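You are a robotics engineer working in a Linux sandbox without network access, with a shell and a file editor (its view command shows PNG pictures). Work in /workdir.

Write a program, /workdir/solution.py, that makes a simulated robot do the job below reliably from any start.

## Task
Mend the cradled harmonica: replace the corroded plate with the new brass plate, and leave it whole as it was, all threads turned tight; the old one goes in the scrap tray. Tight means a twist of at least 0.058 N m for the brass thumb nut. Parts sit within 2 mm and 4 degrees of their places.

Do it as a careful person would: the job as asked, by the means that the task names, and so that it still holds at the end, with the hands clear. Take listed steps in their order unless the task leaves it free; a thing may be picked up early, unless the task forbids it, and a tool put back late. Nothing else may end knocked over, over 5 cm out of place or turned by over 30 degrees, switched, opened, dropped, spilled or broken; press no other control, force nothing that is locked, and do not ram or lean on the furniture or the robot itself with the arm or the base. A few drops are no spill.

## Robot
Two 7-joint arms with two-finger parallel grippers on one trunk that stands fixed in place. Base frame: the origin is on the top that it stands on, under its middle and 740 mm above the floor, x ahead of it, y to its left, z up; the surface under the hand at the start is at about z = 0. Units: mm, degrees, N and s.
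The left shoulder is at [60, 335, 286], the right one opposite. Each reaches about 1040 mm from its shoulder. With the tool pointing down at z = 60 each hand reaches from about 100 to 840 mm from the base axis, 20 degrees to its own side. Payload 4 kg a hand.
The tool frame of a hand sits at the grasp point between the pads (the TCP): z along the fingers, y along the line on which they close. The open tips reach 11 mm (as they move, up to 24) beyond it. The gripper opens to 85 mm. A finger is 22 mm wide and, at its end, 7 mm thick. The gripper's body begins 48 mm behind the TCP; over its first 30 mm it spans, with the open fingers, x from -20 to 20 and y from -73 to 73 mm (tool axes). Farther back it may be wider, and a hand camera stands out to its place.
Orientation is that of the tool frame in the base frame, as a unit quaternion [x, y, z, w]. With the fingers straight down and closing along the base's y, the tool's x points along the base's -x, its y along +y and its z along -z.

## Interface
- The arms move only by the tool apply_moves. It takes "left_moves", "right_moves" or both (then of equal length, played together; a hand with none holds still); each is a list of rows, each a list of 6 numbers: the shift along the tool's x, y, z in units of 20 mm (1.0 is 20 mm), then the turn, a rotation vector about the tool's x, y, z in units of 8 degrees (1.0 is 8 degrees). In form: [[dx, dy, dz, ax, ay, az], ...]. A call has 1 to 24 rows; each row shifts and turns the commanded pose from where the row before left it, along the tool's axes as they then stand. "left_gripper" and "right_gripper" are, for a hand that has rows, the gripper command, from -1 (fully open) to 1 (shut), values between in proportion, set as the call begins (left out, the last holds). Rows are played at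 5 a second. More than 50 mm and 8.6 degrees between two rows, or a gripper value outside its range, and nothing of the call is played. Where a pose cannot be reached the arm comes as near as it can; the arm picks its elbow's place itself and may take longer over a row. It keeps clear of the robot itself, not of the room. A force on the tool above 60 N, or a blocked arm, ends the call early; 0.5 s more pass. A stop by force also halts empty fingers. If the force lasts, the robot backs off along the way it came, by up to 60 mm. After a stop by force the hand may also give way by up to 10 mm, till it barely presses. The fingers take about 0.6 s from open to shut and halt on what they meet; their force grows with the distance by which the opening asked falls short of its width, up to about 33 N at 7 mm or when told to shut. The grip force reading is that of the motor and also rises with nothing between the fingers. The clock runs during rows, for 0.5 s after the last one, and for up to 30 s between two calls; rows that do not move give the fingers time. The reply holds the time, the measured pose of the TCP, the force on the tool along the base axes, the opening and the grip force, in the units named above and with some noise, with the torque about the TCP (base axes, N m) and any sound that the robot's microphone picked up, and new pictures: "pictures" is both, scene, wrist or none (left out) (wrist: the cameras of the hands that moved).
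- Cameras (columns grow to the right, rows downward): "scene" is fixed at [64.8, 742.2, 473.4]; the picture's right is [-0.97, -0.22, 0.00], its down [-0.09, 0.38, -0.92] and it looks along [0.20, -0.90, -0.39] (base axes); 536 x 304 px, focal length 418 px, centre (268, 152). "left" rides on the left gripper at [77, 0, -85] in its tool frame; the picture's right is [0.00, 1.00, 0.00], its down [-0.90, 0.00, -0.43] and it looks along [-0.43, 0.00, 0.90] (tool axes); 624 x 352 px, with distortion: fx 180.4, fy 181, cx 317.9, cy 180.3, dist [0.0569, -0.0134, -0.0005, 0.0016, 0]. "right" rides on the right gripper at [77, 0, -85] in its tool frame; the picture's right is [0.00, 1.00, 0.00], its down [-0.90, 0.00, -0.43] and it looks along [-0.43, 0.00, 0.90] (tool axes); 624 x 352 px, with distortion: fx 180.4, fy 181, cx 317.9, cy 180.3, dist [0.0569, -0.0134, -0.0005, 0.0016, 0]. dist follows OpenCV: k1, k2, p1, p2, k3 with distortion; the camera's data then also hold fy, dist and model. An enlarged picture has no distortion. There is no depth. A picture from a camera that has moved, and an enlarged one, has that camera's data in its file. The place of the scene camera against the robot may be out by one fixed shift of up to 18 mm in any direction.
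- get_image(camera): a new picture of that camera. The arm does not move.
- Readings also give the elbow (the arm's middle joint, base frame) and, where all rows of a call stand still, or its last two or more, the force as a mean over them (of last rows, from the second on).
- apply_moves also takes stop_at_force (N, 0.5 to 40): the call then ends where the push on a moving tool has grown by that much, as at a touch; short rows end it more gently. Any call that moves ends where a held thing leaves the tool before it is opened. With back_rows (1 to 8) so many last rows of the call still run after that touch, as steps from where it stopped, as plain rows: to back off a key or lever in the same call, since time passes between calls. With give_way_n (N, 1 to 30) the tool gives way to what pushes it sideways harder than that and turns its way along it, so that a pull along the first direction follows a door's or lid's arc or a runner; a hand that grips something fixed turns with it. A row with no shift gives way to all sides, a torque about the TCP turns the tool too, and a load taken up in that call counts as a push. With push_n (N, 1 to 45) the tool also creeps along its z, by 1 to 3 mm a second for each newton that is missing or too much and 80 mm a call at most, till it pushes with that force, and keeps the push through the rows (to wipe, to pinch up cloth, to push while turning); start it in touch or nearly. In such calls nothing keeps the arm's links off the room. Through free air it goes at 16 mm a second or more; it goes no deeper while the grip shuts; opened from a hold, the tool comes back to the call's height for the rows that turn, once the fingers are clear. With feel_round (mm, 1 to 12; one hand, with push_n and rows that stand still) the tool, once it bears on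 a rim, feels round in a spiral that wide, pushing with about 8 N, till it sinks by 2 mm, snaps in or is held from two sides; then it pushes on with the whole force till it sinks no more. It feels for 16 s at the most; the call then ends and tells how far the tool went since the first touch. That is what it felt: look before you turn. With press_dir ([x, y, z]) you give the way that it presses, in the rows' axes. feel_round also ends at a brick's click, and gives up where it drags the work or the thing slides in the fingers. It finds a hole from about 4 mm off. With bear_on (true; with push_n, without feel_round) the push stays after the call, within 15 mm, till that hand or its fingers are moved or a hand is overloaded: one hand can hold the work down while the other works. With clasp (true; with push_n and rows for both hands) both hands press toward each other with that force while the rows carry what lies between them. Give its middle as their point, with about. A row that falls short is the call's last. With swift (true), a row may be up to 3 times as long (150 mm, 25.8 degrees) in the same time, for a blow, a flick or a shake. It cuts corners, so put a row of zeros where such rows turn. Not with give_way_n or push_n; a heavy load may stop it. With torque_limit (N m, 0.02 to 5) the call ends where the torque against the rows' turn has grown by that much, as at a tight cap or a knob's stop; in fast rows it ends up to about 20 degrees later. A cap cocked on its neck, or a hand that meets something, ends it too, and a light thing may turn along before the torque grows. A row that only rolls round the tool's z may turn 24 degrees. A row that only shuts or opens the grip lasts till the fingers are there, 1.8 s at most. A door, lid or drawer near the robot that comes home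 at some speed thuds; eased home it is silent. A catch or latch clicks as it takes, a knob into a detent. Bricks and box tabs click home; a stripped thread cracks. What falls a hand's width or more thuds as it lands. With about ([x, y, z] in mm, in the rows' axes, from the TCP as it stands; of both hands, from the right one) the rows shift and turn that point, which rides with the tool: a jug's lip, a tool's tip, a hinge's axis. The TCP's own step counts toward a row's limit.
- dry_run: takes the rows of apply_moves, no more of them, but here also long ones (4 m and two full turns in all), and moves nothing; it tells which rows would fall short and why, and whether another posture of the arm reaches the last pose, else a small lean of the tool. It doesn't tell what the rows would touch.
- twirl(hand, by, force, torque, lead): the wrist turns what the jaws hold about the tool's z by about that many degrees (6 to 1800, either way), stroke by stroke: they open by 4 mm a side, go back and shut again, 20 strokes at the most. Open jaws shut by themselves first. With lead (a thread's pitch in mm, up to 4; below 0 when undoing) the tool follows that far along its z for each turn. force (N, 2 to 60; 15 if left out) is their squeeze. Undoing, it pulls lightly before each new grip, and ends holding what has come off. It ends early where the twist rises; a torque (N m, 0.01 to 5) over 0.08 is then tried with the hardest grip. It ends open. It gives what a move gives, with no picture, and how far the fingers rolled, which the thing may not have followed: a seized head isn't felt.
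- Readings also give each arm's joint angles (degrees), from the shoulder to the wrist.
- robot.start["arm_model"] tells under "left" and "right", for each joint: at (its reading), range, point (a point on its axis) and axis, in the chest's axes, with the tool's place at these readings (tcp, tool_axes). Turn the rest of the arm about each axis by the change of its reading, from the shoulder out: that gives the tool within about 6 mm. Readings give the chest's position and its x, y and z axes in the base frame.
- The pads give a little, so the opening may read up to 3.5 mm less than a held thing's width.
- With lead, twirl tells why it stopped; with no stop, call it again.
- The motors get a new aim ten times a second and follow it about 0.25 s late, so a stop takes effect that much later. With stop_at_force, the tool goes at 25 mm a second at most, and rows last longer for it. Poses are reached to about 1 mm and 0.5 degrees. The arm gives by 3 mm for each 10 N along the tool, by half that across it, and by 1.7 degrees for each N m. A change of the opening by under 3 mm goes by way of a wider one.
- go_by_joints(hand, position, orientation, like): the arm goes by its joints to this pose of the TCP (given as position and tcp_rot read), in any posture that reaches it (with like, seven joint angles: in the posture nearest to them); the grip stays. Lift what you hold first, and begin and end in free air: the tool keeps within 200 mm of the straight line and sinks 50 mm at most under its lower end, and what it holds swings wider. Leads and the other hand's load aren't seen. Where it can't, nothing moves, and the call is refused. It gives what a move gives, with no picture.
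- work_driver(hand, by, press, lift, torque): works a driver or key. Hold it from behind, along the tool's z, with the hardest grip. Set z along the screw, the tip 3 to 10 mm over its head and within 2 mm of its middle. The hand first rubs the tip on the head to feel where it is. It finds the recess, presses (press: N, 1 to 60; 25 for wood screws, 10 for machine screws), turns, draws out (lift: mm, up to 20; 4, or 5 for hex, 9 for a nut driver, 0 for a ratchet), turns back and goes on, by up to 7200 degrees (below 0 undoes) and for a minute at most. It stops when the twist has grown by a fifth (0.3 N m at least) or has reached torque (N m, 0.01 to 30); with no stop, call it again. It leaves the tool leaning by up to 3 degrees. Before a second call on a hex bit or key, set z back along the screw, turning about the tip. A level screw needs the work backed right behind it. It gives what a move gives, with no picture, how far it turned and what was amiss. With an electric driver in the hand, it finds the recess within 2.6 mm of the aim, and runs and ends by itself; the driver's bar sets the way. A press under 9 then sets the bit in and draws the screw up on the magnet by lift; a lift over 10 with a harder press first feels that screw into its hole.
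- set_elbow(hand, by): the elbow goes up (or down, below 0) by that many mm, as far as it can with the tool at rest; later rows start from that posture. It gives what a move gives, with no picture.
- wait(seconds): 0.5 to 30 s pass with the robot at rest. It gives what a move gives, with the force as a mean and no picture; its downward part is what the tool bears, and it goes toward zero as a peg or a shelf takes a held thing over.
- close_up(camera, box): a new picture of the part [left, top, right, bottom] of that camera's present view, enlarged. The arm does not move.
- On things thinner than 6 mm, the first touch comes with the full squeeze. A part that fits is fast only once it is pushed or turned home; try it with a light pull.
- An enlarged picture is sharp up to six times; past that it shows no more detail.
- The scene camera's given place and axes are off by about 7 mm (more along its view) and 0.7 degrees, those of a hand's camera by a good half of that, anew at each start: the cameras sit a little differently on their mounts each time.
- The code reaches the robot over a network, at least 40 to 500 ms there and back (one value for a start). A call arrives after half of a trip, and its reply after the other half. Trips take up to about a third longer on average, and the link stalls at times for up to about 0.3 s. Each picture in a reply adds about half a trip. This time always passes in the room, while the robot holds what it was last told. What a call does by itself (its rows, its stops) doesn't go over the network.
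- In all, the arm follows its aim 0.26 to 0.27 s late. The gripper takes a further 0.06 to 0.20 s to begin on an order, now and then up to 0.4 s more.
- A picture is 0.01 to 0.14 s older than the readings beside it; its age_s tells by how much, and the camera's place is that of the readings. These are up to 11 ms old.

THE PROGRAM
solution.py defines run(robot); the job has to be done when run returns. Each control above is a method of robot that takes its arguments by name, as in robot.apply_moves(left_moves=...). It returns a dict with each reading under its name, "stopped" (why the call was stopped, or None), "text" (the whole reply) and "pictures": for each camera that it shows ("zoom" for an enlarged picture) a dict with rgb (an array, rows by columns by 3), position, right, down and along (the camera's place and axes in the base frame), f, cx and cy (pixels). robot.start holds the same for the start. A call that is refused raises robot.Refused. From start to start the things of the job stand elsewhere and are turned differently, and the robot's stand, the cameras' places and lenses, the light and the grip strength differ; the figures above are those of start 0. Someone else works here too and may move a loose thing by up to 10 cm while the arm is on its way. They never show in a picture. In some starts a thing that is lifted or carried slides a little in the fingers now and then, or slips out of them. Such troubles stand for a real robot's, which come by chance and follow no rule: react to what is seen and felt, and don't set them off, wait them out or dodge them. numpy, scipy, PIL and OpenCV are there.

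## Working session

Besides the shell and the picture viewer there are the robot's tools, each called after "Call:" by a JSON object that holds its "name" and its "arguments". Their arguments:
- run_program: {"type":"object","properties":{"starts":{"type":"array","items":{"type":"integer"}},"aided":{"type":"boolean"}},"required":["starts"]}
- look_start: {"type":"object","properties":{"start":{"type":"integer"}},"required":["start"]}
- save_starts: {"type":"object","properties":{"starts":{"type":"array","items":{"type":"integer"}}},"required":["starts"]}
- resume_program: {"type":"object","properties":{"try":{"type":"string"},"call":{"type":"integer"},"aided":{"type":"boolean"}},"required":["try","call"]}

Start 0 reads:
clock: 0.0
left_position: [374.5, 267.1, 360.4]
left_tcp_rot: [0.0, 1.0, 0.0, 0.0]
left_ft_force: [0.3, 0.4, -0.9]
left_torque: [0.0, -0.01, -0.01]
left_grip_width: 85.2
left_grasp_force: 0.0
left_joint angles: [3.0, 1.4, -8.4, 95.3, 0.2, 83.3, 168.6]
left_elbow: [69.7, 335.5, 706.8]
right_position: [367.6, -80.6, 323.1]
right_tcp_rot: [0.0, 1.0, 0.0, 0.0]
right_ft_force: [-0.1, -0.4, -0.4]
right_torque: [-0.02, -0.01, -0.01]
right_grip_width: 85.2
right_grasp_force: 0.1
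right_joint angles: [26.0, 13.0, -16.4, 89.3, 3.7, 78.3, 137.3]
right_elbow: [146.3, -291.6, 696.8]
chest position: [-0.2, -0.1, 285.9]
chest axes: [[1.0, 0.0004, 0.0], [-0.0004, 1.0, 0.0], [0.0, 0.0, 1.0]]
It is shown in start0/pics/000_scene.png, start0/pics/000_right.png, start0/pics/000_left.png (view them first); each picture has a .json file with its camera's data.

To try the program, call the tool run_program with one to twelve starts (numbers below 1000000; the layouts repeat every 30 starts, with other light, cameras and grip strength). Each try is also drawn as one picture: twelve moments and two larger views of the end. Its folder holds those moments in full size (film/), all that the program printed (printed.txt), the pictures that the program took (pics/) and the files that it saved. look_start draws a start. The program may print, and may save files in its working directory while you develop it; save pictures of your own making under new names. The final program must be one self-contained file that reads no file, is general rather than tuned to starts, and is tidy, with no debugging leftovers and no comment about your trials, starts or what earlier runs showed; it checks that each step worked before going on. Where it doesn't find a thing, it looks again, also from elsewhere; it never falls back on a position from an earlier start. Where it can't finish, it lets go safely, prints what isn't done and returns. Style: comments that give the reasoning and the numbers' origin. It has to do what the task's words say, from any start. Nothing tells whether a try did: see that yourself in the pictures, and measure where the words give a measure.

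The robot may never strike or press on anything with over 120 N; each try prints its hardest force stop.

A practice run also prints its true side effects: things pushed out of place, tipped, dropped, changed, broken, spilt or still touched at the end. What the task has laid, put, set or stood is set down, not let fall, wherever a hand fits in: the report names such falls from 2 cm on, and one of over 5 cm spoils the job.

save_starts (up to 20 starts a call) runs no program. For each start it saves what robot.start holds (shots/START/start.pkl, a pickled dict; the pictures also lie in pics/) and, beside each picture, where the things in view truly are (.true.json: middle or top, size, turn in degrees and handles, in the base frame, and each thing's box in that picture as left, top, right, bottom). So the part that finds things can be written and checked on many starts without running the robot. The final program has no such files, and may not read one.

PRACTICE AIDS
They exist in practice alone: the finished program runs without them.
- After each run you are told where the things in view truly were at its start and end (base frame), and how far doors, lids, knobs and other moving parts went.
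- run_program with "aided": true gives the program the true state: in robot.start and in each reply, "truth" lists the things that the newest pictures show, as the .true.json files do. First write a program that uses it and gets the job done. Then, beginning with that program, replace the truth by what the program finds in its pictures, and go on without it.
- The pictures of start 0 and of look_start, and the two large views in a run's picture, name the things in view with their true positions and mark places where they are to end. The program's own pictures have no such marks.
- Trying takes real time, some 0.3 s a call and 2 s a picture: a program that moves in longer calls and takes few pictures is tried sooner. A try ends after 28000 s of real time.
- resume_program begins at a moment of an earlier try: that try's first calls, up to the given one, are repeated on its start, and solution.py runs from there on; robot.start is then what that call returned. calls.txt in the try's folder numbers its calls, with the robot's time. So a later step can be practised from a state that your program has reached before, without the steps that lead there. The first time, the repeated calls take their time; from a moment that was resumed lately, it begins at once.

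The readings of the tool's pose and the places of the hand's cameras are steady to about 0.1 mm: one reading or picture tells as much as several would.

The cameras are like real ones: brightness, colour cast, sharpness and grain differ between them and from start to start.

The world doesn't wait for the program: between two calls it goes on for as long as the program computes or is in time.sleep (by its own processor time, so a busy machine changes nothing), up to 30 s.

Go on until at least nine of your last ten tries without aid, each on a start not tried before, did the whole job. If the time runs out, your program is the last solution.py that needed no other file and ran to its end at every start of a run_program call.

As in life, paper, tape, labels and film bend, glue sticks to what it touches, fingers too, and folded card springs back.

```bash
cd /workdir; ls -laR . | head -50; cat start0/pics/*.json
```

```text
.:
total 16
drwxr-xr-x  4 agent agent 4096 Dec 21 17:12 .
drwxr-xr-x 22 root  root  4096 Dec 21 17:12 ..
drwxr-xr-x  2 agent agent 4096 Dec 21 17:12 pics
drwxr-xr-x  3 agent agent 4096 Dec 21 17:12 start0

./pics:
total 8
drwxr-xr-x 2 agent agent 4096 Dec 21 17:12 .
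drwxr-xr-x 4 agent agent 4096 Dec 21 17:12 ..

./start0:
total 12
drwxr-xr-x 3 agent agent 4096 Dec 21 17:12 .
drwxr-xr-x 4 agent agent 4096 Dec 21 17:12 ..
drwxr-xr-x 2 agent agent 4096 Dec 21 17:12 pics

./start0/pics:
total 868
drwxr-xr-x 2 agent agent   4096 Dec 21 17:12 .
drwxr-xr-x 3 agent agent   4096 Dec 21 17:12 ..
-rw-r--r-- 1 agent agent    273 Jan  1  1970 000_left.json
-rw-r--r-- 1 agent agent 306200 Jan  1  1970 000_left.png
-rw-r--r-- 1 agent agent    268 Jan  1  1970 000_right.json
-rw-r--r-- 1 agent agent 314805 Jan  1  1970 000_right.png
-rw-r--r-- 1 agent agent    195 Jan  1  1970 000_scene.json
-rw-r--r-- 1 agent agent 242826 Jan  1  1970 000_scene.png
{"position": [296.1, 267.2, 445.7], "right": [-0.0012, 1.0, -0.0017], "down": [0.9029, 0.0019, 0.4299], "along": [0.4299, -0.0011, -0.9029], "f": 180.4, "cx": 317.9, "cy": 180.3, "fy": 181.0, "dist": [0.0569, -0.0134, -0.0005, 0.0016, 0], "model": "radial", "age_s": 0.094}{"position": [289.7, -80.8, 408.1], "right": [-0.0012, 1.0, -0.0016], "down": [0.9028, 0.0017, 0.43], "along": [0.43, -0.001, -0.9028], "f": 180.4, "cx": 317.9, "cy": 180.3, "fy": 181.0, "dist": [0.0569, -0.0134, -0.0005, 0.0016, 0], "model": "radial", "age_s": 0.066}{"position": [64.8, 742.2, 473.4], "right": [-0.9749, -0.2225, 0.0], "down": [-0.0871, 0.3817, -0.9202], "along": [0.2048, -0.8971, -0.3915], "f": 417.6, "cx": 268.0, "cy": 152.0, "age_s": 0.089}
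```

View /workdir/start0/pics/000_scene.png

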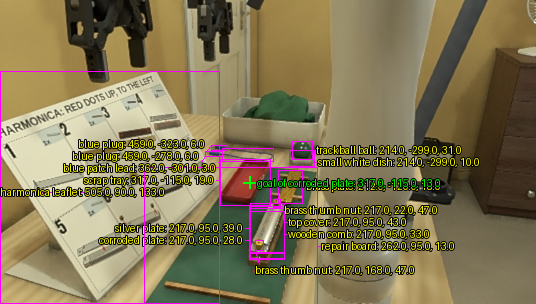

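View /workdir/start0/pics/000_right.png

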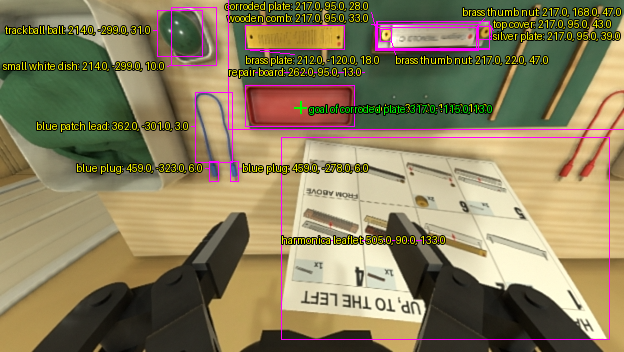

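View /workdir/start0/pics/000_left.png

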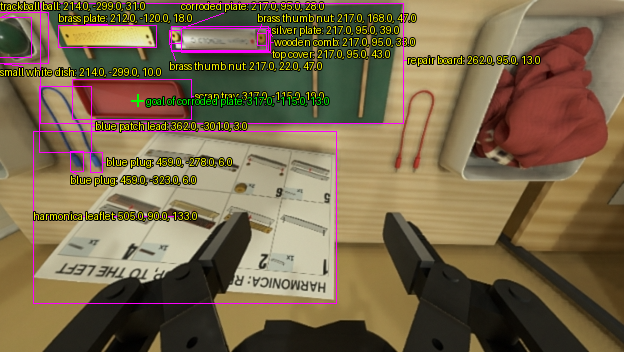

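Call:
{"name": "save_starts", "arguments": {"starts": [0,1,2,3,4,5,6,7,8,9,10,11,12,13,14,15,16,17,18,19]}}

```text
shots/0: start.pkl, pics/000_scene.true.json, pics/000_right.true.json, pics/000_left.true.json
shots/1: start.pkl, pics/000_scene.true.json, pics/000_right.true.json, pics/000_left.true.json
shots/2: start.pkl, pics/000_scene.true.json, pics/000_right.true.json, pics/000_left.true.json
shots/3: start.pkl, pics/000_scene.true.json, pics/000_right.true.json, pics/000_left.true.json
shots/4: start.pkl, pics/000_scene.true.json, pics/000_right.true.json, pics/000_left.true.json
shots/5: start.pkl, pics/000_scene.true.json, pics/000_right.true.json, pics/000_left.true.json
shots/6: start.pkl, pics/000_scene.true.json, pics/000_right.true.json, pics/000_left.true.json
shots/7: start.pkl, pics/000_scene.true.json, pics/000_right.true.json, pics/000_left.true.json
shots/8: start.pkl, pics/000_scene.true.json, pics/000_right.true.json, pics/000_left.true.json
shots/9: start.pkl, pics/000_scene.true.json, pics/000_right.true.json, pics/000_left.true.json
shots/10: start.pkl, pics/000_scene.true.json, pics/000_right.true.json, pics/000_left.true.json
shots/11: start.pkl, pics/000_scene.true.json, pics/000_right.true.json, pics/000_left.true.json
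shots/12: start.pkl, pics/000_scene.true.json, pics/000_right.true.json, pics/000_left.true.json
shots/13: start.pkl, pics/000_scene.true.json, pics/000_right.true.json, pics/000_left.true.json
shots/14: start.pkl, pics/000_scene.true.json, pics/000_right.true.json, pics/000_left.true.json
shots/15: start.pkl, pics/000_scene.true.json, pics/000_right.true.json, pics/000_left.true.json
shots/16: start.pkl, pics/000_scene.true.json, pics/000_right.true.json, pics/000_left.true.json
shots/17: start.pkl, pics/000_scene.true.json, pics/000_right.true.json, pics/000_left.true.json
shots/18: start.pkl, pics/000_scene.true.json, pics/000_right.true.json, pics/000_left.true.json
shots/19: start.pkl, pics/000_scene.true.json, pics/000_right.true.json, pics/000_left.true.json
```

```bash
cd /workdir; ls -R shots | head -40; nproc; free -g; python3 -c "import cv2, scipy, numpy; print(cv2.__version__, scipy.__version__, numpy.__version__)"; python3 --version
```

```text
shots:
0
1
10
11
12
13
14
15
16
17
18
19
2
3
4
5
6
7
8
9

shots/0:
pics
start.pkl

shots/0/pics:
000_left.json
000_left.png
000_left.true.json
000_right.json
000_right.png
000_right.true.json
000_scene.json
000_scene.png
000_scene.true.json

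shots/1:
pics
start.pkl
2
               total        used        free      shared  buff/cache   available
Mem:               3           0           3           0           0           3
Swap:              0           0           0
4.12.0 1.16.1 2.3.5
Python 3.13.15
```

```bash
cd /workdir; python3 -c "
import json,pickle
for c in ['right','left','scene']:
    print(c)
    t=json.load(open(f'shots/0/pics/000_{c}.true.json'))
    if isinstance(t,dict):
        for k,v in t.items():
            if isinstance(v,list):
                for x in v: print('  ',x)
            else: print(k,v)
    else:
        for x in t: print('  ',x)
    break
s=pickle.load(open('shots/0/start.pkl','rb'))
for k,v in s.items():
    if k=='pictures':
        for c,p in v.items(): print(c,{a:(b if a!='rgb' else b.shape) for a,b in p.items()})
    else: print(k,repr(v))
"
```

```text
right
time_s 0.0
   {'name': 'brass plate', 'centre': [212.0, -120.0, 18.0], 'size': [162.0, 30.0, 2.0], 'yaw': -90.0, 'tilt': 0, 'foot_top_z': [17.0, 19.0], 'box': [245, 25, 344, 49]}
   {'name': 'wooden comb', 'centre': [217.0, 95.0, 33.0], 'size': [162.0, 28.0, 10.0], 'yaw': -90.0, 'tilt': 0, 'foot_top_z': [28.0, 38.0], 'box': [375, 24, 478, 50]}
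   {'name': 'silver plate', 'centre': [217.0, 95.0, 39.0], 'size': [162.0, 30.0, 2.0], 'yaw': -90.0, 'tilt': 0, 'foot_top_z': [38.0, 40.0], 'box': [376, 21, 489, 49]}
   {'name': 'top cover', 'centre': [217.0, 95.0, 43.0], 'size': [162.0, 28.0, 6.0], 'yaw': -90.0, 'tilt': 0, 'foot_top_z': [40.0, 46.0], 'box': [377, 21, 489, 48]}
   {'name': 'brass thumb nut', 'centre': [217.0, 168.0, 47.0], 'size': [14.0, 14.0, 11.0], 'yaw': -90.0, 'tilt': 0, 'foot_top_z': [41.0, 52.0], 'box': [477, 26, 491, 39]}
   {'name': 'brass thumb nut', 'centre': [217.0, 22.0, 47.0], 'size': [14.0, 14.0, 11.0], 'yaw': -90.0, 'tilt': 0, 'foot_top_z': [41.0, 52.0], 'box': [380, 29, 391, 41]}
   {'name': 'corroded plate', 'centre': [217.0, 95.0, 28.0], 'size': [162.0, 30.0, 2.0], 'yaw': -90.0, 'tilt': 0, 'foot_top_z': [27.0, 28.0], 'box': [375, 27, 476, 50]}
   {'name': 'harp scrap', 'top': [317.0, -115.0, 13.0], 'size': [194.0, 64.0], 'yaw': -90.0}
   {'name': 'scrap tray', 'centre': [317.0, -115.0, 19.0], 'size': [200.0, 70.0, 20.0], 'yaw': -90.0, 'tilt': 0, 'foot_top_z': [9.0, 29.0], 'box': [245, 85, 354, 126]}
   {'name': 'harmonica leaflet', 'centre': [505.0, 90.0, 133.0], 'size': [420.0, 193.0, 265.0], 'yaw': -97.0, 'tilt': 0, 'foot_top_z': [0.0, 265.0], 'box': [281, 137, 609, 339]}
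   {'name': 'repair board', 'centre': [262.0, 95.0, 13.0], 'size': [640.0, 200.0, 25.0], 'yaw': -90.0, 'tilt': 0, 'foot_top_z': [0.0, 25.0], 'box': [228, -3, 636, 129]}
   {'name': 'blue plug', 'centre': [459.0, -278.0, 6.0], 'size': [12.0, 12.0, 50.0], 'yaw': -90.0, 'tilt': 90, 'foot_top_z': [0.0, 12.0], 'box': [230, 161, 238, 181]}
   {'name': 'blue patch lead', 'centre': [362.0, -301.0, 3.0], 'corners': [[303.0, -285.0, 2.0], [301.0, -318.0, 2.0], [436.0, -323.0, 6.0], [436.0, -278.0, 6.0]], 'top_z': 6.0, 'box': [195, 92, 232, 162]}
   {'name': 'trackball ball', 'centre': [214.0, -299.0, 31.0], 'size': [55.0, 55.0, 55.0], 'yaw': 101.0, 'tilt': 0, 'foot_top_z': [4.0, 59.0], 'box': [157, 10, 202, 56]}
   {'name': 'blue plug', 'centre': [459.0, -323.0, 6.0], 'size': [12.0, 12.0, 50.0], 'yaw': -90.0, 'tilt': 90, 'foot_top_z': [0.0, 12.0], 'box': [209, 161, 218, 181]}
   {'name': 'small white dish', 'centre': [214.0, -299.0, 10.0], 'size': [66.0, 66.0, 20.0], 'yaw': -79.0, 'tilt': 0, 'foot_top_z': [0.0, 20.0], 'box': [171, 7, 216, 65]}
stopped None
text 'clock: 0.0\nleft_position: [374.5, 267.1, 360.4]\nleft_tcp_rot: [0.0, 1.0, 0.0, 0.0]\nleft_ft_force: [0.3, 0.4, -0.9]\nleft_torque: [0.0, -0.01, -0.01]\nleft_grip_width: 85.2\nleft_grasp_force: 0.0\nleft_joint angles: [3.0, 1.4, -8.4, 95.3, 0.2, 83.3, 168.6]\nleft_elbow: [69.7, 335.5, 706.8]\nright_position: [367.6, -80.6, 323.1]\nright_tcp_rot: [0.0, 1.0, 0.0, 0.0]\nright_ft_force: [-0.1, -0.4, -0.4]\nright_torque: [-0.02, -0.01, -0.01]\nright_grip_width: 85.2\nright_grasp_force: 0.1\nright_joint angles: [26.0, 13.0, -16.4, 89.3, 3.7, 78.3, 137.3]\nright_elbow: [146.3, -291.6, 696.8]\nchest position: [-0.2, -0.1, 285.9]\nchest axes: [[1.0, 0.0004, 0.0], [-0.0004, 1.0, 0.0], [0.0, 0.0, 1.0]]'
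clock 0.0
left_position [374.5, 267.1, 360.4]
left_tcp_rot [0.0, 1.0, 0.0, 0.0]
left_ft_force [0.3, 0.4, -0.9]
left_torque [0.0, -0.01, -0.01]
left_grip_width 85.2
left_grasp_force 0.0
left_joint angles [3.0, 1.4, -8.4, 95.3, 0.2, 83.3, 168.6]
left_elbow [69.7, 335.5, 706.8]
right_position [367.6, -80.6, 323.1]
right_tcp_rot [0.0, 1.0, 0.0, 0.0]
right_ft_force [-0.1, -0.4, -0.4]
right_torque [-0.02, -0.01, -0.01]
right_grip_width 85.2
right_grasp_force 0.1
right_joint angles [26.0, 13.0, -16.4, 89.3, 3.7, 78.3, 137.3]
right_elbow [146.3, -291.6, 696.8]
chest position [-0.2, -0.1, 285.9]
chest axes [[1.0, 0.0004, 0.0], [-0.0004, 1.0, 0.0], [0.0, 0.0, 1.0]]
scene {'position': array([ 64.8, 742.2, 473.4]), 'right': array([-0.9749, -0.2225,  0.    ]), 'down': array([-0.0871,  0.3817, -0.9202]), 'along': array([ 0.2048, -0.8971, -0.3915]), 'f': 417.6, 'cx': 268.0, 'cy': 152.0, 'age_s': 0.089, 'rgb': (304, 536, 3)}
right {'position': array([289.7, -80.8, 408.1]), 'right': array([-0.0012,  1.    , -0.0016]), 'down': array([0.9028, 0.0017, 0.43  ]), 'along': array([ 0.43  , -0.001 , -0.9028]), 'f': 180.4, 'cx': 317.9, 'cy': 180.3, 'fy': 181.0, 'dist': array([ 0.0569, -0.0134, -0.0005,  0.0016,  0.    ]), 'model': 'radial', 'age_s': 0.066, 'rgb': (352, 624, 3)}
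left {'position': array([296.1, 267.2, 445.7]), 'right': array([-0.0012,  1.    , -0.0017]), 'down': array([0.9029, 0.0019, 0.4299]), 'along': array([ 0.4299, -0.0011, -0.9029]), 'f': 180.4, 'cx': 317.9, 'cy': 180.3, 'fy': 181.0, 'dist': array([ 0.0569, -0.0134, -0.0005,  0.0016,  0.    ]), 'model': 'radial', 'age_s': 0.094, 'rgb': (352, 624, 3)}
arm_model {'left': {'at': [2.96, 1.42, -8.41, 95.26, 0.21, 83.34, 168.59], 'range': [[-175.0, 175.0], [-126.0, 126.0], [-175.0, 175.0], [2.0, 145.0], [-175.0, 175.0], [-117.0, 117.0], [-175.0, 175.0]], 'point': [[60.0, 330.0, -128.3], [60.3, 335.4, 0.0], [65.8, 341.5, 210.4], [69.7, 334.9, 420.7], [271.4, 287.8, 396.6], [374.5, 266.9, 384.3], [374.5, 266.7, 216.8]], 'axis': [[0.0, 0.0, -1.0], [0.0516, 0.9987, 0.0], [0.0247, -0.0013, 0.9997], [0.197, 0.9804, -0.0036], [0.9737, -0.1961, -0.1159], [0.1974, 0.9803, 0.0], [0.0, 0.0, -1.0]], 'slides': [False, False, False, False, False, False, False], 'tcp': [374.5, 266.7, 74.8], 'tool_axes': [[-1.0, -0.0004, 0.0], [-0.0004, 1.0, -0.0001], [0.0, 0.0, -1.0]]}, 'right': {'at': [25.97, 12.96, -16.38, 89.28, 3.7, 78.29, 137.32], 'range': [[-175.0, 175.0], [-126.0, 126.0], [-175.0, 175.0], [2.0, 145.0], [-175.0, 175.0], [-117.0, 117.0], [-175.0, 175.0]], 'point': [[60.0, -330.0, -128.3], [62.4, -334.8, 0.0], [107.6, -319.9, 205.1], [145.7, -294.5, 410.5], [291.5, -151.3, 368.6], [367.6, -80.9, 347.1], [367.4, -80.7, 179.6]], 'axis': [[0.0, 0.0, 1.0], [-0.438, 0.899, 0.0], [-0.2017, -0.0982, -0.9745], [-0.6672, 0.7422, 0.0632], [-0.7195, -0.6641, 0.203], [-0.6782, 0.7349, 0.0], [0.0001, 0.0, 1.0]], 'slides': [False, False, False, False, False, False, False], 'tcp': [367.4, -80.7, 37.6], 'tool_axes': [[-1.0, -0.0004, 0.0001], [-0.0004, 1.0, 0.0], [-0.0001, 0.0, -1.0]]}}
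```

```bash
cd /workdir; cat > truths.py <<'E'
import json,pickle,sys
def truth(n):
    d={}
    for c in ['right','left','scene']:
        t=json.load(open(f'shots/{n}/pics/000_{c}.true.json'))
        for k,v in t.items():
            if isinstance(v,list):
                for x in v:
                    key=(x['name'],tuple(x.get('centre',x.get('top',[]))))
                    d[key]=x
    return list(d.values())
if __name__=='__main__':
  for n in map(int,sys.argv[1:]):
    s=pickle.load(open(f'shots/{n}/start.pkl','rb'))
    print('==',n,s['left_position'],s['right_position'],s['chest position'], s['pictures']['scene']['position'], s['pictures']['right']['f'])
    for x in sorted(truth(n),key=lambda x:x['name']):
        if any(w in x['name'] for w in ['plate','comb','cover','nut','scrap','leaflet','board']):
            print('   ',x['name'],x.get('centre',x.get('top')),x.get('size'),x.get('yaw'),x.get('tilt'))
    print('    others:',[ (x['name']) for x in truth(n) if not any(w in x['name'] for w in ['plate','comb','cover','nut','scrap','leaflet','board'])])
E
python3 truths.py 1 2 3 4 5 6 7 8 9 10
```

```text
== 1 [399.7, 227.2, 299.7] [371.3, -60.3, 305.1] [0.1, 0.1, 285.9] [-59.5 369.1 805.9] 180.4
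    brass plate [212.0, -120.0, 18.0] [162.0, 30.0, 2.0] -90.0 0
    brass thumb nut [217.0, 168.0, 47.0] [14.0, 14.0, 11.0] -90.0 0
    brass thumb nut [217.0, 22.0, 47.0] [14.0, 14.0, 11.0] -90.0 0
    corroded plate [217.0, 95.0, 28.0] [162.0, 30.0, 2.0] -90.0 0
    harmonica leaflet [482.0, 27.0, 133.0] [420.0, 193.0, 265.0] -89.0 0
    harp scrap [308.0, -48.0, 13.0] [194.0, 64.0] 98.0 None
    repair board [262.0, 95.0, 13.0] [640.0, 200.0, 25.0] -90.0 0
    scrap tray [308.0, -48.0, 19.0] [200.0, 70.0, 20.0] 98.0 0
    silver plate [217.0, 95.0, 39.0] [162.0, 30.0, 2.0] -90.0 0
    top cover [217.0, 95.0, 43.0] [162.0, 28.0, 6.0] -90.0 0
    wooden comb [217.0, 95.0, 33.0] [162.0, 28.0, 10.0] -90.0 0
    others: ['trackball ball', 'blue plug', 'red plug', 'blue patch lead', 'small white dish']
== 2 [426.4, 172.1, 311.0] [411.0, -206.2, 354.0] [-0.1, 0.2, 285.9] [-41.6 108.8 950.5] 180.4
    brass plate [262.0, -170.0, 18.0] [162.0, 30.0, 2.0] -90.0 0
    brass thumb nut [267.0, 118.0, 47.0] [14.0, 14.0, 11.0] -90.0 0
    brass thumb nut [267.0, -28.0, 47.0] [14.0, 14.0, 11.0] -90.0 0
    corroded plate [267.0, 45.0, 28.0] [162.0, 30.0, 2.0] -90.0 0
    harmonica leaflet [556.0, 17.0, 133.0] [420.0, 193.0, 265.0] -97.0 0
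    harp scrap [166.0, -181.0, 4.0] [194.0, 64.0] -96.0 None
    repair board [312.0, 45.0, 13.0] [640.0, 200.0, 25.0] -90.0 0
    silver plate [267.0, 45.0, 39.0] [162.0, 30.0, 2.0] -90.0 0
    top cover [267.0, 45.0, 43.0] [162.0, 28.0, 6.0] -90.0 0
    wooden comb [267.0, 45.0, 33.0] [162.0, 28.0, 10.0] -90.0 0
    others: ['blue patch lead', 'blue plug', 'trackball ball', 'blue plug', 'red plug', 'small white dish']
== 3 [502.7, 279.8, 291.8] [446.4, -109.6, 323.7] [-0.1, 0.1, 285.9] [  68.4 -696.2  345. ] 180.4
    brass plate [212.0, -120.0, 18.0] [162.0, 30.0, 2.0] -90.0 0
    brass thumb nut [217.0, 22.0, 47.0] [14.0, 14.0, 11.0] -90.0 0
    corroded plate [217.0, 95.0, 28.0] [162.0, 30.0, 2.0] -90.0 0
    harmonica leaflet [514.0, 189.0, 133.0] [420.0, 193.0, 265.0] -86.0 0
    harp scrap [317.0, -115.0, 13.0] [194.0, 64.0] -90.0 None
    scrap tray [317.0, -115.0, 19.0] [200.0, 70.0, 20.0] -90.0 0
    silver plate [217.0, 95.0, 39.0] [162.0, 30.0, 2.0] -90.0 0
    top cover [217.0, 95.0, 43.0] [162.0, 28.0, 6.0] -90.0 0
    wooden comb [217.0, 95.0, 33.0] [162.0, 28.0, 10.0] -90.0 0
    others: ['red plug', 'blue plug', 'red plug', 'blue plug', 'blue patch lead', 'red patch lead', 'trackball ball']
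== 4 [531.8, 336.6, 270.8] [437.2, -141.7, 262.4] [0.1, 0.0, 285.9] [ -19.8 -107.6  957.9] 180.4
    brass plate [212.0, -120.0, 18.0] [162.0, 30.0, 2.0] -90.0 0
    harmonica leaflet [503.0, -17.0, 133.0] [420.0, 193.0, 265.0] -87.0 0
    harp scrap [317.0, -115.0, 13.0] [194.0, 64.0] -90.0 None
    repair board [262.0, 95.0, 13.0] [640.0, 200.0, 25.0] -90.0 0
    scrap tray [317.0, -115.0, 19.0] [200.0, 70.0, 20.0] -90.0 0
    top cover [217.0, 95.0, 43.0] [162.0, 28.0, 6.0] -90.0 0
    others: ['blue plug', 'red plug', 'blue patch lead', 'blue plug', 'red plug', 'trackball ball', 'red patch lead', 'small white dish', 'green t-shirt', 'white tub']
== 5 [450.3, 92.7, 285.2] [470.4, -272.4, 295.0] [0.0, 0.0, 285.8] [-227.3  398.4  453.1] 180.4
    brass plate [262.0, -220.0, 18.0] [162.0, 30.0, 2.0] -90.0 0
    brass thumb nut [267.0, 68.0, 47.0] [14.0, 14.0, 11.0] -90.0 0
    brass thumb nut [267.0, -78.0, 47.0] [14.0, 14.0, 11.0] -90.0 0
    corroded plate [267.0, -5.0, 28.0] [162.0, 30.0, 2.0] -90.0 0
    harmonica leaflet [548.0, -74.0, 133.0] [420.0, 193.0, 265.0] -88.0 0
    harp scrap [367.0, -215.0, 13.0] [194.0, 64.0] -90.0 None
    lower cover [267.0, -5.0, 34.0] [162.0, 28.0, 27.0] -90.0 0
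    repair board [312.0, -5.0, 13.0] [640.0, 200.0, 25.0] -90.0 0
    scrap tray [367.0, -215.0, 19.0] [200.0, 70.0, 20.0] -90.0 0
    silver plate [267.0, -5.0, 39.0] [162.0, 30.0, 2.0] -90.0 0
    top cover [267.0, -5.0, 43.0] [162.0, 28.0, 6.0] -90.0 0
    wooden comb [267.0, -5.0, 33.0] [162.0, 28.0, 10.0] -90.0 0
    others: ['blue plug', 'blue patch lead', 'blue plug', 'trackball ball']
== 6 [412.4, 203.1, 296.0] [442.2, -126.5, 327.7] [-0.0, 0.1, 285.9] [-315.5 -504.4  415.4] 180.4
    brass plate [212.0, -120.0, 18.0] [162.0, 30.0, 2.0] -90.0 0
    brass thumb nut [217.0, 168.0, 47.0] [14.0, 14.0, 11.0] -90.0 0
    brass thumb nut [217.0, 22.0, 47.0] [14.0, 14.0, 11.0] -90.0 0
    corroded plate [217.0, 95.0, 28.0] [162.0, 30.0, 2.0] -90.0 0
    harmonica leaflet [512.0, 150.0, 133.0] [420.0, 193.0, 265.0] -88.0 0
    harp scrap [317.0, -115.0, 13.0] [194.0, 64.0] -90.0 None
    lower cover [217.0, 95.0, 34.0] [162.0, 28.0, 27.0] -90.0 0
    repair board [262.0, 95.0, 13.0] [640.0, 200.0, 25.0] -90.0 0
    scrap tray [317.0, -115.0, 19.0] [200.0, 70.0, 20.0] -90.0 0
    silver plate [217.0, 95.0, 39.0] [162.0, 30.0, 2.0] -90.0 0
    top cover [217.0, 95.0, 43.0] [162.0, 28.0, 6.0] -90.0 0
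    wooden comb [217.0, 95.0, 33.0] [162.0, 28.0, 10.0] -90.0 0
    others: ['blue plug', 'blue plug', 'blue patch lead', 'red plug']
== 7 [432.1, 330.5, 316.9] [439.7, -134.1, 291.3] [0.0, -0.1, 285.7] [-31.4 781.2 451. ] 180.4
    brass plate [212.0, -120.0, 18.0] [162.0, 30.0, 2.0] -90.0 0
    brass thumb nut [217.0, 168.0, 47.0] [14.0, 14.0, 11.0] -90.0 0
    brass thumb nut [217.0, 22.0, 47.0] [14.0, 14.0, 11.0] -90.0 0
    corroded plate [217.0, 95.0, 28.0] [162.0, 30.0, 2.0] -90.0 0
    harmonica leaflet [497.0, -12.0, 133.0] [420.0, 193.0, 265.0] -90.0 0
    harp scrap [317.0, -115.0, 13.0] [194.0, 64.0] -90.0 None
    scrap tray [317.0, -115.0, 19.0] [200.0, 70.0, 20.0] -90.0 0
    silver plate [217.0, 95.0, 39.0] [162.0, 30.0, 2.0] -90.0 0
    top cover [217.0, 95.0, 43.0] [162.0, 28.0, 6.0] -90.0 0
    wooden comb [217.0, 95.0, 33.0] [162.0, 28.0, 10.0] -90.0 0
    others: ['blue plug', 'red plug', 'blue patch lead', 'blue plug', 'red patch lead', 'red plug']
== 8 [493.9, 386.4, 313.7] [374.2, -37.2, 325.1] [0.1, -0.1, 285.8] [-23.6 214.3 946.5] 180.4
    brass plate [262.0, -70.0, 18.0] [162.0, 30.0, 2.0] -90.0 0
    brass thumb nut [267.0, 218.0, 47.0] [14.0, 14.0, 11.0] -90.0 0
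    brass thumb nut [267.0, 72.0, 47.0] [14.0, 14.0, 11.0] -90.0 0
    corroded plate [267.0, 145.0, 28.0] [162.0, 30.0, 2.0] -90.0 0
    harmonica leaflet [550.0, 86.0, 133.0] [420.0, 193.0, 265.0] -91.0 0
    harp scrap [367.0, -65.0, 13.0] [194.0, 64.0] -90.0 None
    repair board [312.0, 145.0, 13.0] [640.0, 200.0, 25.0] -90.0 0
    scrap tray [367.0, -65.0, 19.0] [200.0, 70.0, 20.0] -90.0 0
    silver plate [267.0, 145.0, 39.0] [162.0, 30.0, 2.0] -90.0 0
    top cover [267.0, 145.0, 43.0] [162.0, 28.0, 6.0] -90.0 0
    wooden comb [267.0, 145.0, 33.0] [162.0, 28.0, 10.0] -90.0 0
    others: ['red plug', 'red plug', 'red patch lead', 'trackball ball', 'blue patch lead']
== 9 [462.3, 285.9, 326.1] [448.3, -102.8, 260.1] [0.1, 0.1, 285.8] [ 38.4 799.6 364.8] 180.4
    brass plate [212.0, -120.0, 18.0] [162.0, 30.0, 2.0] -90.0 0
    brass thumb nut [217.0, 168.0, 47.0] [14.0, 14.0, 11.0] -90.0 0
    brass thumb nut [217.0, 22.0, 47.0] [14.0, 14.0, 11.0] -90.0 0
    corroded plate [217.0, 95.0, 28.0] [162.0, 30.0, 2.0] -90.0 0
    harmonica leaflet [500.0, 96.0, 133.0] [420.0, 193.0, 265.0] -90.0 0
    harp scrap [317.0, -115.0, 13.0] [194.0, 64.0] -90.0 None
    repair board [262.0, 95.0, 13.0] [640.0, 200.0, 25.0] -90.0 0
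    scrap tray [317.0, -115.0, 19.0] [200.0, 70.0, 20.0] -90.0 0
    silver plate [217.0, 95.0, 39.0] [162.0, 30.0, 2.0] -90.0 0
    top cover [217.0, 95.0, 43.0] [162.0, 28.0, 6.0] -90.0 0
    wooden comb [217.0, 95.0, 33.0] [162.0, 28.0, 10.0] -90.0 0
    others: ['blue plug', 'blue patch lead', 'blue plug', 'red plug', 'red plug']
== 10 [381.8, 256.4, 306.6] [446.8, -109.8, 320.9] [0.1, -0.0, 285.8] [-230.7 -522.3  480.7] 180.4
    brass plate [212.0, -120.0, 18.0] [162.0, 30.0, 2.0] -90.0 0
    brass thumb nut [217.0, 168.0, 47.0] [14.0, 14.0, 11.0] -90.0 0
    brass thumb nut [217.0, 22.0, 47.0] [14.0, 14.0, 11.0] -90.0 0
    corroded plate [217.0, 95.0, 28.0] [162.0, 30.0, 2.0] -90.0 0
    harmonica leaflet [483.0, 93.0, 133.0] [420.0, 193.0, 265.0] -91.0 0
    harp scrap [317.0, -115.0, 13.0] [194.0, 64.0] -90.0 None
    lower cover [217.0, 95.0, 34.0] [162.0, 28.0, 27.0] -90.0 0
    repair board [262.0, 95.0, 13.0] [640.0, 200.0, 25.0] -90.0 0
    scrap tray [317.0, -115.0, 19.0] [200.0, 70.0, 20.0] -90.0 0
    silver plate [217.0, 95.0, 39.0] [162.0, 30.0, 2.0] -90.0 0
    top cover [217.0, 95.0, 43.0] [162.0, 28.0, 6.0] -90.0 0
    wooden comb [217.0, 95.0, 33.0] [162.0, 28.0, 10.0] -90.0 0
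    others: ['blue plug', 'red plug', 'blue plug', 'blue patch lead']
```

```bash
cd /workdir; python3 -c "
from PIL import Image
import numpy as np
for grp,(a,b) in enumerate([(0,5),(5,10),(10,15),(15,20)]):
    W=Image.new('RGB',(624*2+536,352*5))
    for i,n in enumerate(range(a,b)):
        W.paste(Image.open(f'shots/{n}/pics/000_left.png'),(0,352*i))
        W.paste(Image.open(f'shots/{n}/pics/000_right.png'),(624,352*i))
        W.paste(Image.open(f'shots/{n}/pics/000_scene.png'),(1248,352*i))
    W.save(f'pics/m{grp}.png')
"
```

```text
(no output)
```

View /workdir/pics/m0.png

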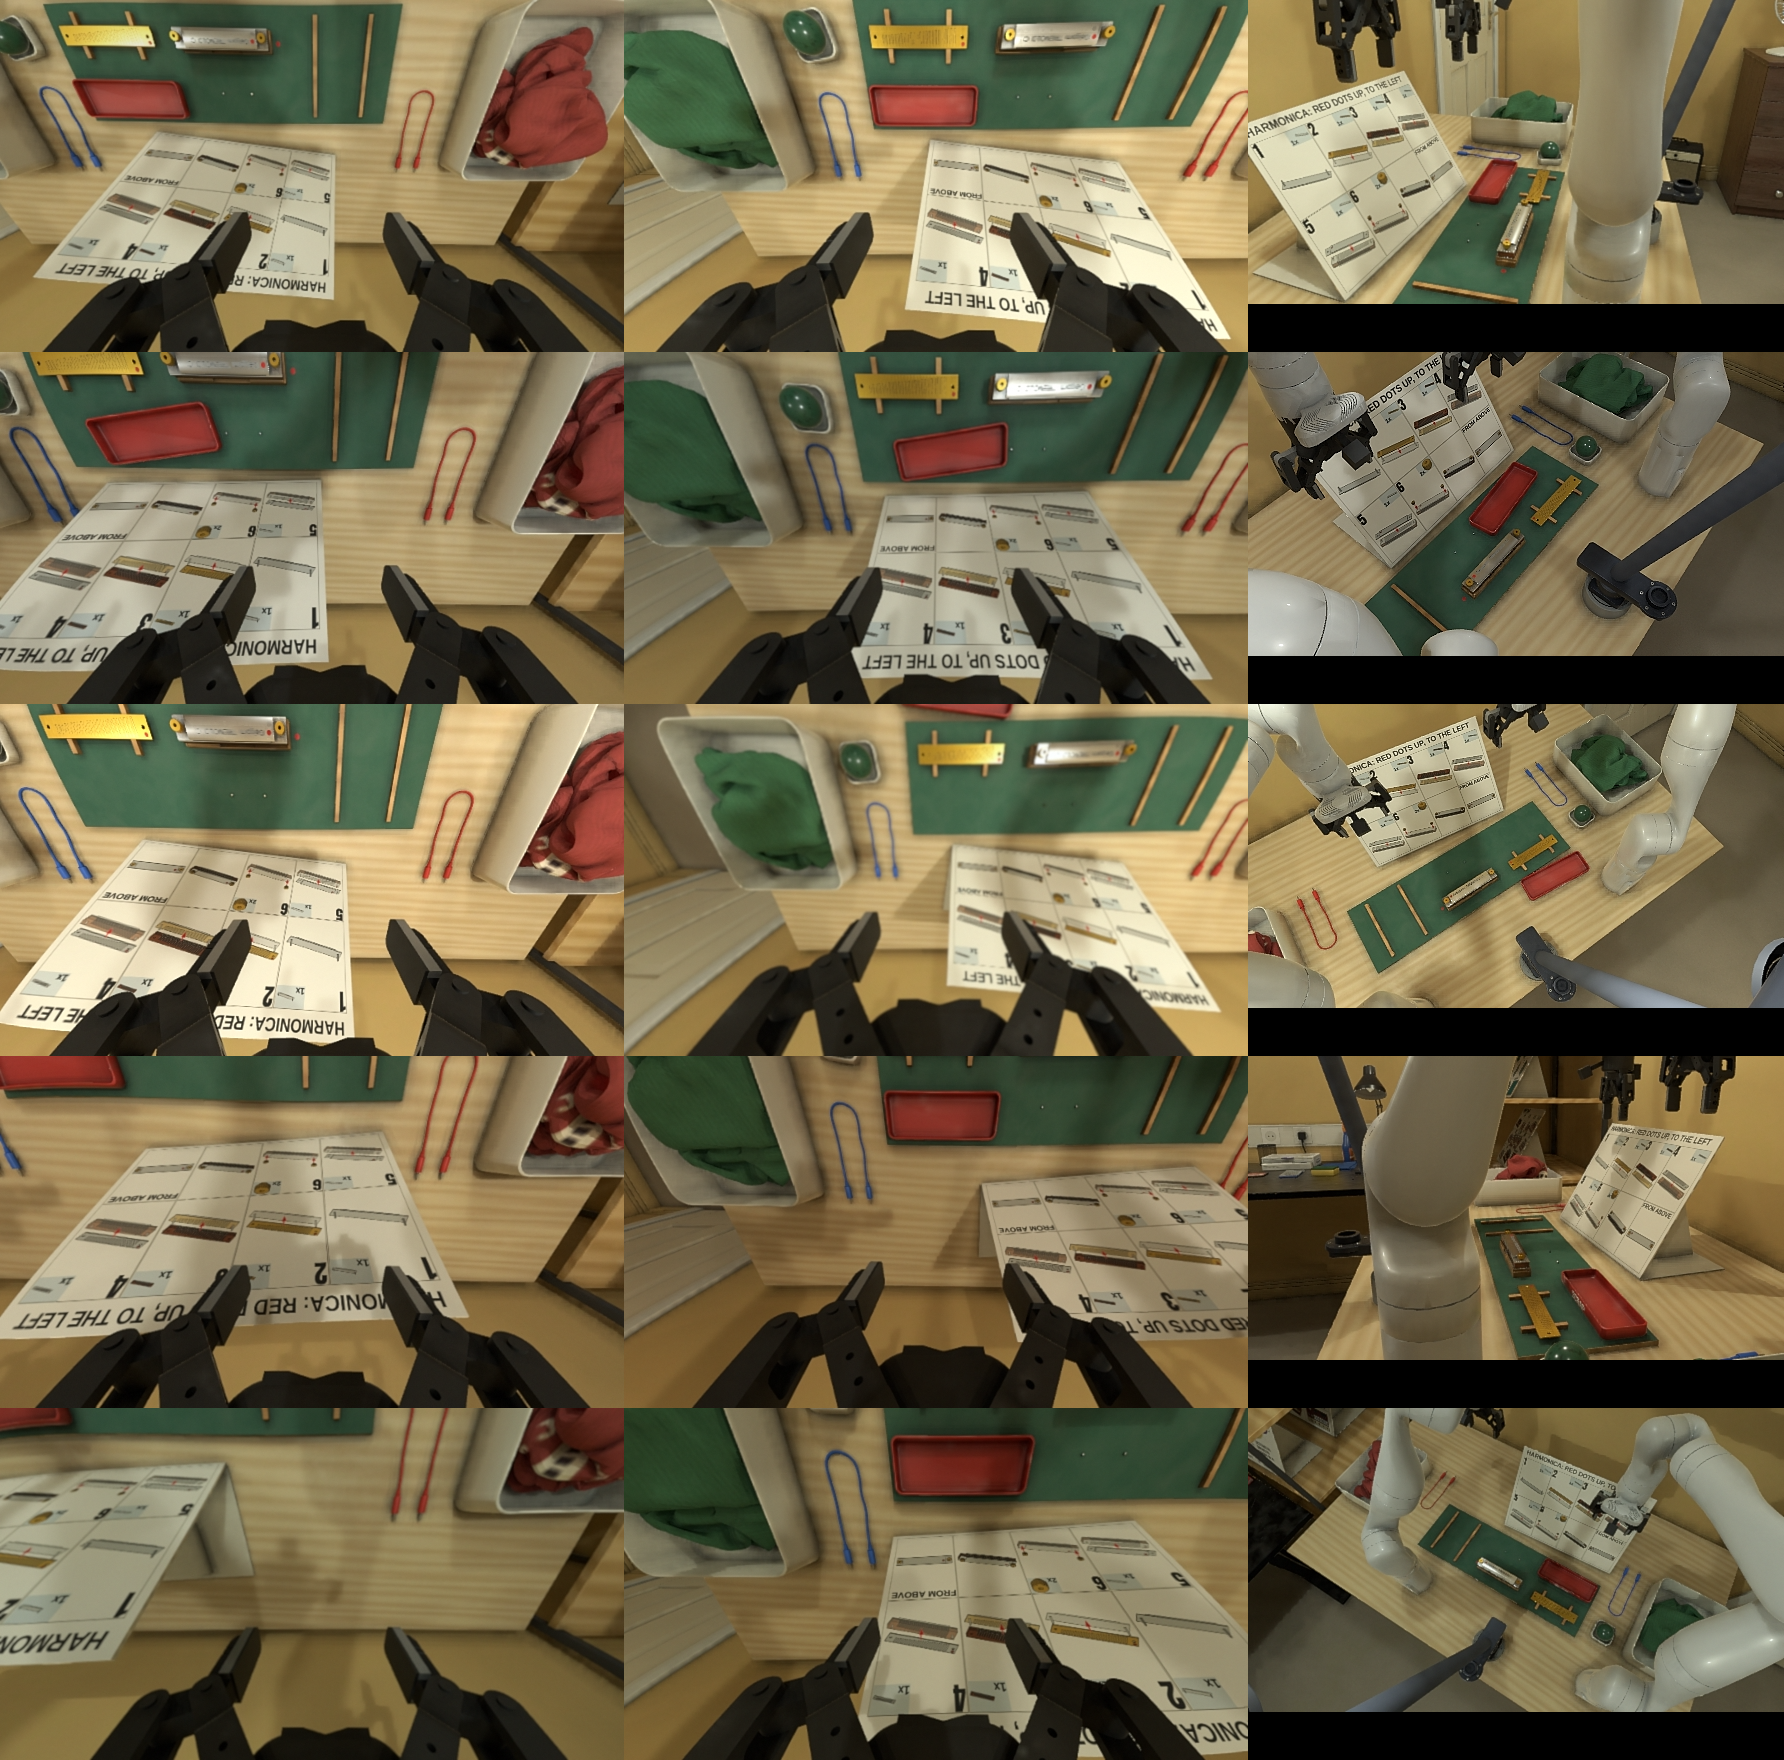

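Call:
{"name": "save_starts", "arguments": {"starts": [20,21,22,23,24,25,26,27,28,29]}}

```text
shots/20: start.pkl, pics/000_scene.true.json, pics/000_right.true.json, pics/000_left.true.json
shots/21: start.pkl, pics/000_scene.true.json, pics/000_right.true.json, pics/000_left.true.json
shots/22: start.pkl, pics/000_scene.true.json, pics/000_right.true.json, pics/000_left.true.json
shots/23: start.pkl, pics/000_scene.true.json, pics/000_right.true.json, pics/000_left.true.json
shots/24: start.pkl, pics/000_scene.true.json, pics/000_right.true.json, pics/000_left.true.json
shots/25: start.pkl, pics/000_scene.true.json, pics/000_right.true.json, pics/000_left.true.json
shots/26: start.pkl, pics/000_scene.true.json, pics/000_right.true.json, pics/000_left.true.json
shots/27: start.pkl, pics/000_scene.true.json, pics/000_right.true.json, pics/000_left.true.json
shots/28: start.pkl, pics/000_scene.true.json, pics/000_right.true.json, pics/000_left.true.json
shots/29: start.pkl, pics/000_scene.true.json, pics/000_right.true.json, pics/000_left.true.json
```

```bash
cd /workdir; python3 -c "
from truths import *
for n in range(30):
    s=pickle.load(open(f'shots/{n}/start.pkl','rb'))
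    T={x['name']:x for x in truth(n)}
    def g(k):
        x=T.get(k)
        return None if x is None else (x.get('centre',x.get('top')),x['yaw'])
    print(n,'L',s['left_position'],'R',s['right_position'],'cover',g('top cover'),'brass',g('brass plate'),'tray',g('harp scrap'),'leaf',g('harmonica leaflet'))
"
```

```text
0 L [374.5, 267.1, 360.4] R [367.6, -80.6, 323.1] cover ([217.0, 95.0, 43.0], -90.0) brass ([212.0, -120.0, 18.0], -90.0) tray ([317.0, -115.0, 13.0], -90.0) leaf ([505.0, 90.0, 133.0], -97.0)
1 L [399.7, 227.2, 299.7] R [371.3, -60.3, 305.1] cover ([217.0, 95.0, 43.0], -90.0) brass ([212.0, -120.0, 18.0], -90.0) tray ([308.0, -48.0, 13.0], 98.0) leaf ([482.0, 27.0, 133.0], -89.0)
2 L [426.4, 172.1, 311.0] R [411.0, -206.2, 354.0] cover ([267.0, 45.0, 43.0], -90.0) brass ([262.0, -170.0, 18.0], -90.0) tray ([166.0, -181.0, 4.0], -96.0) leaf ([556.0, 17.0, 133.0], -97.0)
3 L [502.7, 279.8, 291.8] R [446.4, -109.6, 323.7] cover ([217.0, 95.0, 43.0], -90.0) brass ([212.0, -120.0, 18.0], -90.0) tray ([317.0, -115.0, 13.0], -90.0) leaf ([514.0, 189.0, 133.0], -86.0)
4 L [531.8, 336.6, 270.8] R [437.2, -141.7, 262.4] cover ([217.0, 95.0, 43.0], -90.0) brass ([212.0, -120.0, 18.0], -90.0) tray ([317.0, -115.0, 13.0], -90.0) leaf ([503.0, -17.0, 133.0], -87.0)
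5 L [450.3, 92.7, 285.2] R [470.4, -272.4, 295.0] cover ([267.0, -5.0, 43.0], -90.0) brass ([262.0, -220.0, 18.0], -90.0) tray ([367.0, -215.0, 13.0], -90.0) leaf ([548.0, -74.0, 133.0], -88.0)
6 L [412.4, 203.1, 296.0] R [442.2, -126.5, 327.7] cover ([217.0, 95.0, 43.0], -90.0) brass ([212.0, -120.0, 18.0], -90.0) tray ([317.0, -115.0, 13.0], -90.0) leaf ([512.0, 150.0, 133.0], -88.0)
7 L [432.1, 330.5, 316.9] R [439.7, -134.1, 291.3] cover ([217.0, 95.0, 43.0], -90.0) brass ([212.0, -120.0, 18.0], -90.0) tray ([317.0, -115.0, 13.0], -90.0) leaf ([497.0, -12.0, 133.0], -90.0)
8 L [493.9, 386.4, 313.7] R [374.2, -37.2, 325.1] cover ([267.0, 145.0, 43.0], -90.0) brass ([262.0, -70.0, 18.0], -90.0) tray ([367.0, -65.0, 13.0], -90.0) leaf ([550.0, 86.0, 133.0], -91.0)
9 L [462.3, 285.9, 326.1] R [448.3, -102.8, 260.1] cover ([217.0, 95.0, 43.0], -90.0) brass ([212.0, -120.0, 18.0], -90.0) tray ([317.0, -115.0, 13.0], -90.0) leaf ([500.0, 96.0, 133.0], -90.0)
10 L [381.8, 256.4, 306.6] R [446.8, -109.8, 320.9] cover ([217.0, 95.0, 43.0], -90.0) brass ([212.0, -120.0, 18.0], -90.0) tray ([317.0, -115.0, 13.0], -90.0) leaf ([483.0, 93.0, 133.0], -91.0)
11 L [392.7, 239.2, 362.4] R [445.6, -114.1, 284.0] cover ([217.0, 95.0, 43.0], -90.0) brass ([212.0, -120.0, 18.0], -90.0) tray ([317.0, -115.0, 13.0], -90.0) leaf ([478.0, 81.0, 133.0], -91.0)
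12 L [444.7, 117.0, 296.0] R [400.2, -226.9, 337.3] cover ([267.0, 45.0, 43.0], -90.0) brass ([262.0, -170.0, 18.0], -90.0) tray ([367.0, -165.0, 13.0], -90.0) leaf ([559.0, 10.0, 133.0], -84.0)
13 L [417.2, 193.8, 360.8] R [468.8, -275.2, 292.3] cover ([267.0, 45.0, 43.0], -90.0) brass ([262.0, -170.0, 18.0], -90.0) tray ([367.0, -165.0, 13.0], -90.0) leaf ([557.0, 126.0, 133.0], -83.0)
14 L [381.1, 436.4, 324.4] R [376.2, 3.8, 324.9] cover ([217.0, 195.0, 43.0], -90.0) brass ([212.0, -20.0, 18.0], -90.0) tray ([135.0, -2.0, 10.0], 81.0) leaf ([500.0, 192.0, 133.0], -92.0)
15 L [384.9, 252.3, 319.7] R [372.3, -54.9, 316.3] cover ([217.0, 95.0, 43.0], -90.0) brass ([212.0, -120.0, 18.0], -90.0) tray ([317.0, -115.0, 13.0], -90.0) leaf ([513.0, 157.0, 133.0], -81.0)
16 L [460.9, 468.7, 301.3] R [373.9, 39.4, 283.3] cover ([217.0, 145.0, 43.0], -90.0) brass ([212.0, -70.0, 18.0], -90.0) tray ([142.0, 62.0, 10.0], 89.0) leaf ([512.0, 83.0, 133.0], -86.0)
17 L [515.3, 490.4, 307.1] R [374.1, 39.4, 304.0] cover ([267.0, 195.0, 43.0], -90.0) brass ([262.0, -20.0, 18.0], -90.0) tray ([350.0, -63.0, 13.0], 80.0) leaf ([558.0, 179.0, 133.0], -87.0)
18 L [443.2, 443.6, 365.1] R [375.7, -21.0, 266.7] cover ([217.0, 145.0, 43.0], -90.0) brass ([212.0, -70.0, 18.0], -90.0) tray ([317.0, -65.0, 13.0], -90.0) leaf ([507.0, 246.0, 133.0], -86.0)
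19 L [475.7, 327.5, 332.1] R [443.0, -123.5, 270.5] cover ([217.0, 95.0, 43.0], -90.0) brass ([212.0, -120.0, 18.0], -90.0) tray ([317.0, -115.0, 13.0], -90.0) leaf ([488.0, 171.0, 133.0], -91.0)
20 L [450.9, 303.7, 258.3] R [368.1, -78.5, 327.7] cover ([217.0, 95.0, 43.0], -90.0) brass ([212.0, -120.0, 18.0], -90.0) tray ([317.0, -115.0, 13.0], -90.0) leaf ([508.0, 132.0, 133.0], -96.0)
21 L [394.0, 237.3, 343.6] R [441.5, -128.7, 292.1] cover ([217.0, 95.0, 43.0], -90.0) brass ([212.0, -120.0, 18.0], -90.0) tray ([317.0, -115.0, 13.0], -90.0) leaf ([513.0, 177.0, 133.0], -84.0)
22 L [505.1, 274.7, 283.3] R [452.3, -82.3, 290.1] cover ([217.0, 95.0, 43.0], -90.0) brass ([212.0, -120.0, 18.0], -90.0) tray ([317.0, -115.0, 13.0], -90.0) leaf ([480.0, 86.0, 133.0], -89.0)
23 L [469.0, 274.2, 282.3] R [372.2, -54.6, 344.1] cover ([217.0, 95.0, 43.0], -90.0) brass ([212.0, -120.0, 18.0], -90.0) tray ([317.0, -115.0, 13.0], -90.0) leaf ([502.0, 18.0, 133.0], -88.0)
24 L [466.6, 279.1, 304.2] R [372.4, -54.6, 327.6] cover ([217.0, 95.0, 43.0], -90.0) brass ([212.0, -120.0, 18.0], -90.0) tray ([317.0, -115.0, 13.0], -90.0) leaf ([511.0, 144.0, 133.0], -84.0)
25 L [410.9, 206.7, 299.4] R [450.8, -91.2, 291.1] cover ([217.0, 95.0, 43.0], -90.0) brass ([212.0, -120.0, 18.0], -90.0) tray ([317.0, -115.0, 13.0], -90.0) leaf ([493.0, -14.0, 133.0], -89.0)
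26 L [385.9, 250.2, 336.6] R [440.7, -131.5, 337.6] cover ([217.0, 95.0, 43.0], -90.0) brass ([212.0, -120.0, 18.0], -90.0) tray ([317.0, -115.0, 13.0], -90.0) leaf ([487.0, -25.0, 133.0], -92.0)
27 L [471.6, 270.2, 262.8] R [443.4, -121.7, 310.5] cover ([217.0, 95.0, 43.0], -90.0) brass ([212.0, -120.0, 18.0], -90.0) tray ([315.0, -99.0, 13.0], -105.0) leaf ([495.0, 75.0, 133.0], -89.0)
28 L [513.0, 527.2, 297.6] R [374.8, -31.9, 275.8] cover ([217.0, 145.0, 43.0], -90.0) brass ([212.0, -70.0, 18.0], -90.0) tray ([317.0, -65.0, 13.0], -90.0) leaf ([513.0, 195.0, 133.0], -83.0)
29 L [399.6, 227.6, 322.5] R [366.2, -85.5, 341.1] cover ([267.0, 95.0, 43.0], -90.0) brass ([262.0, -120.0, 18.0], -90.0) tray ([360.0, -134.0, 13.0], 93.0) leaf ([566.0, 4.0, 133.0], -98.0)
```

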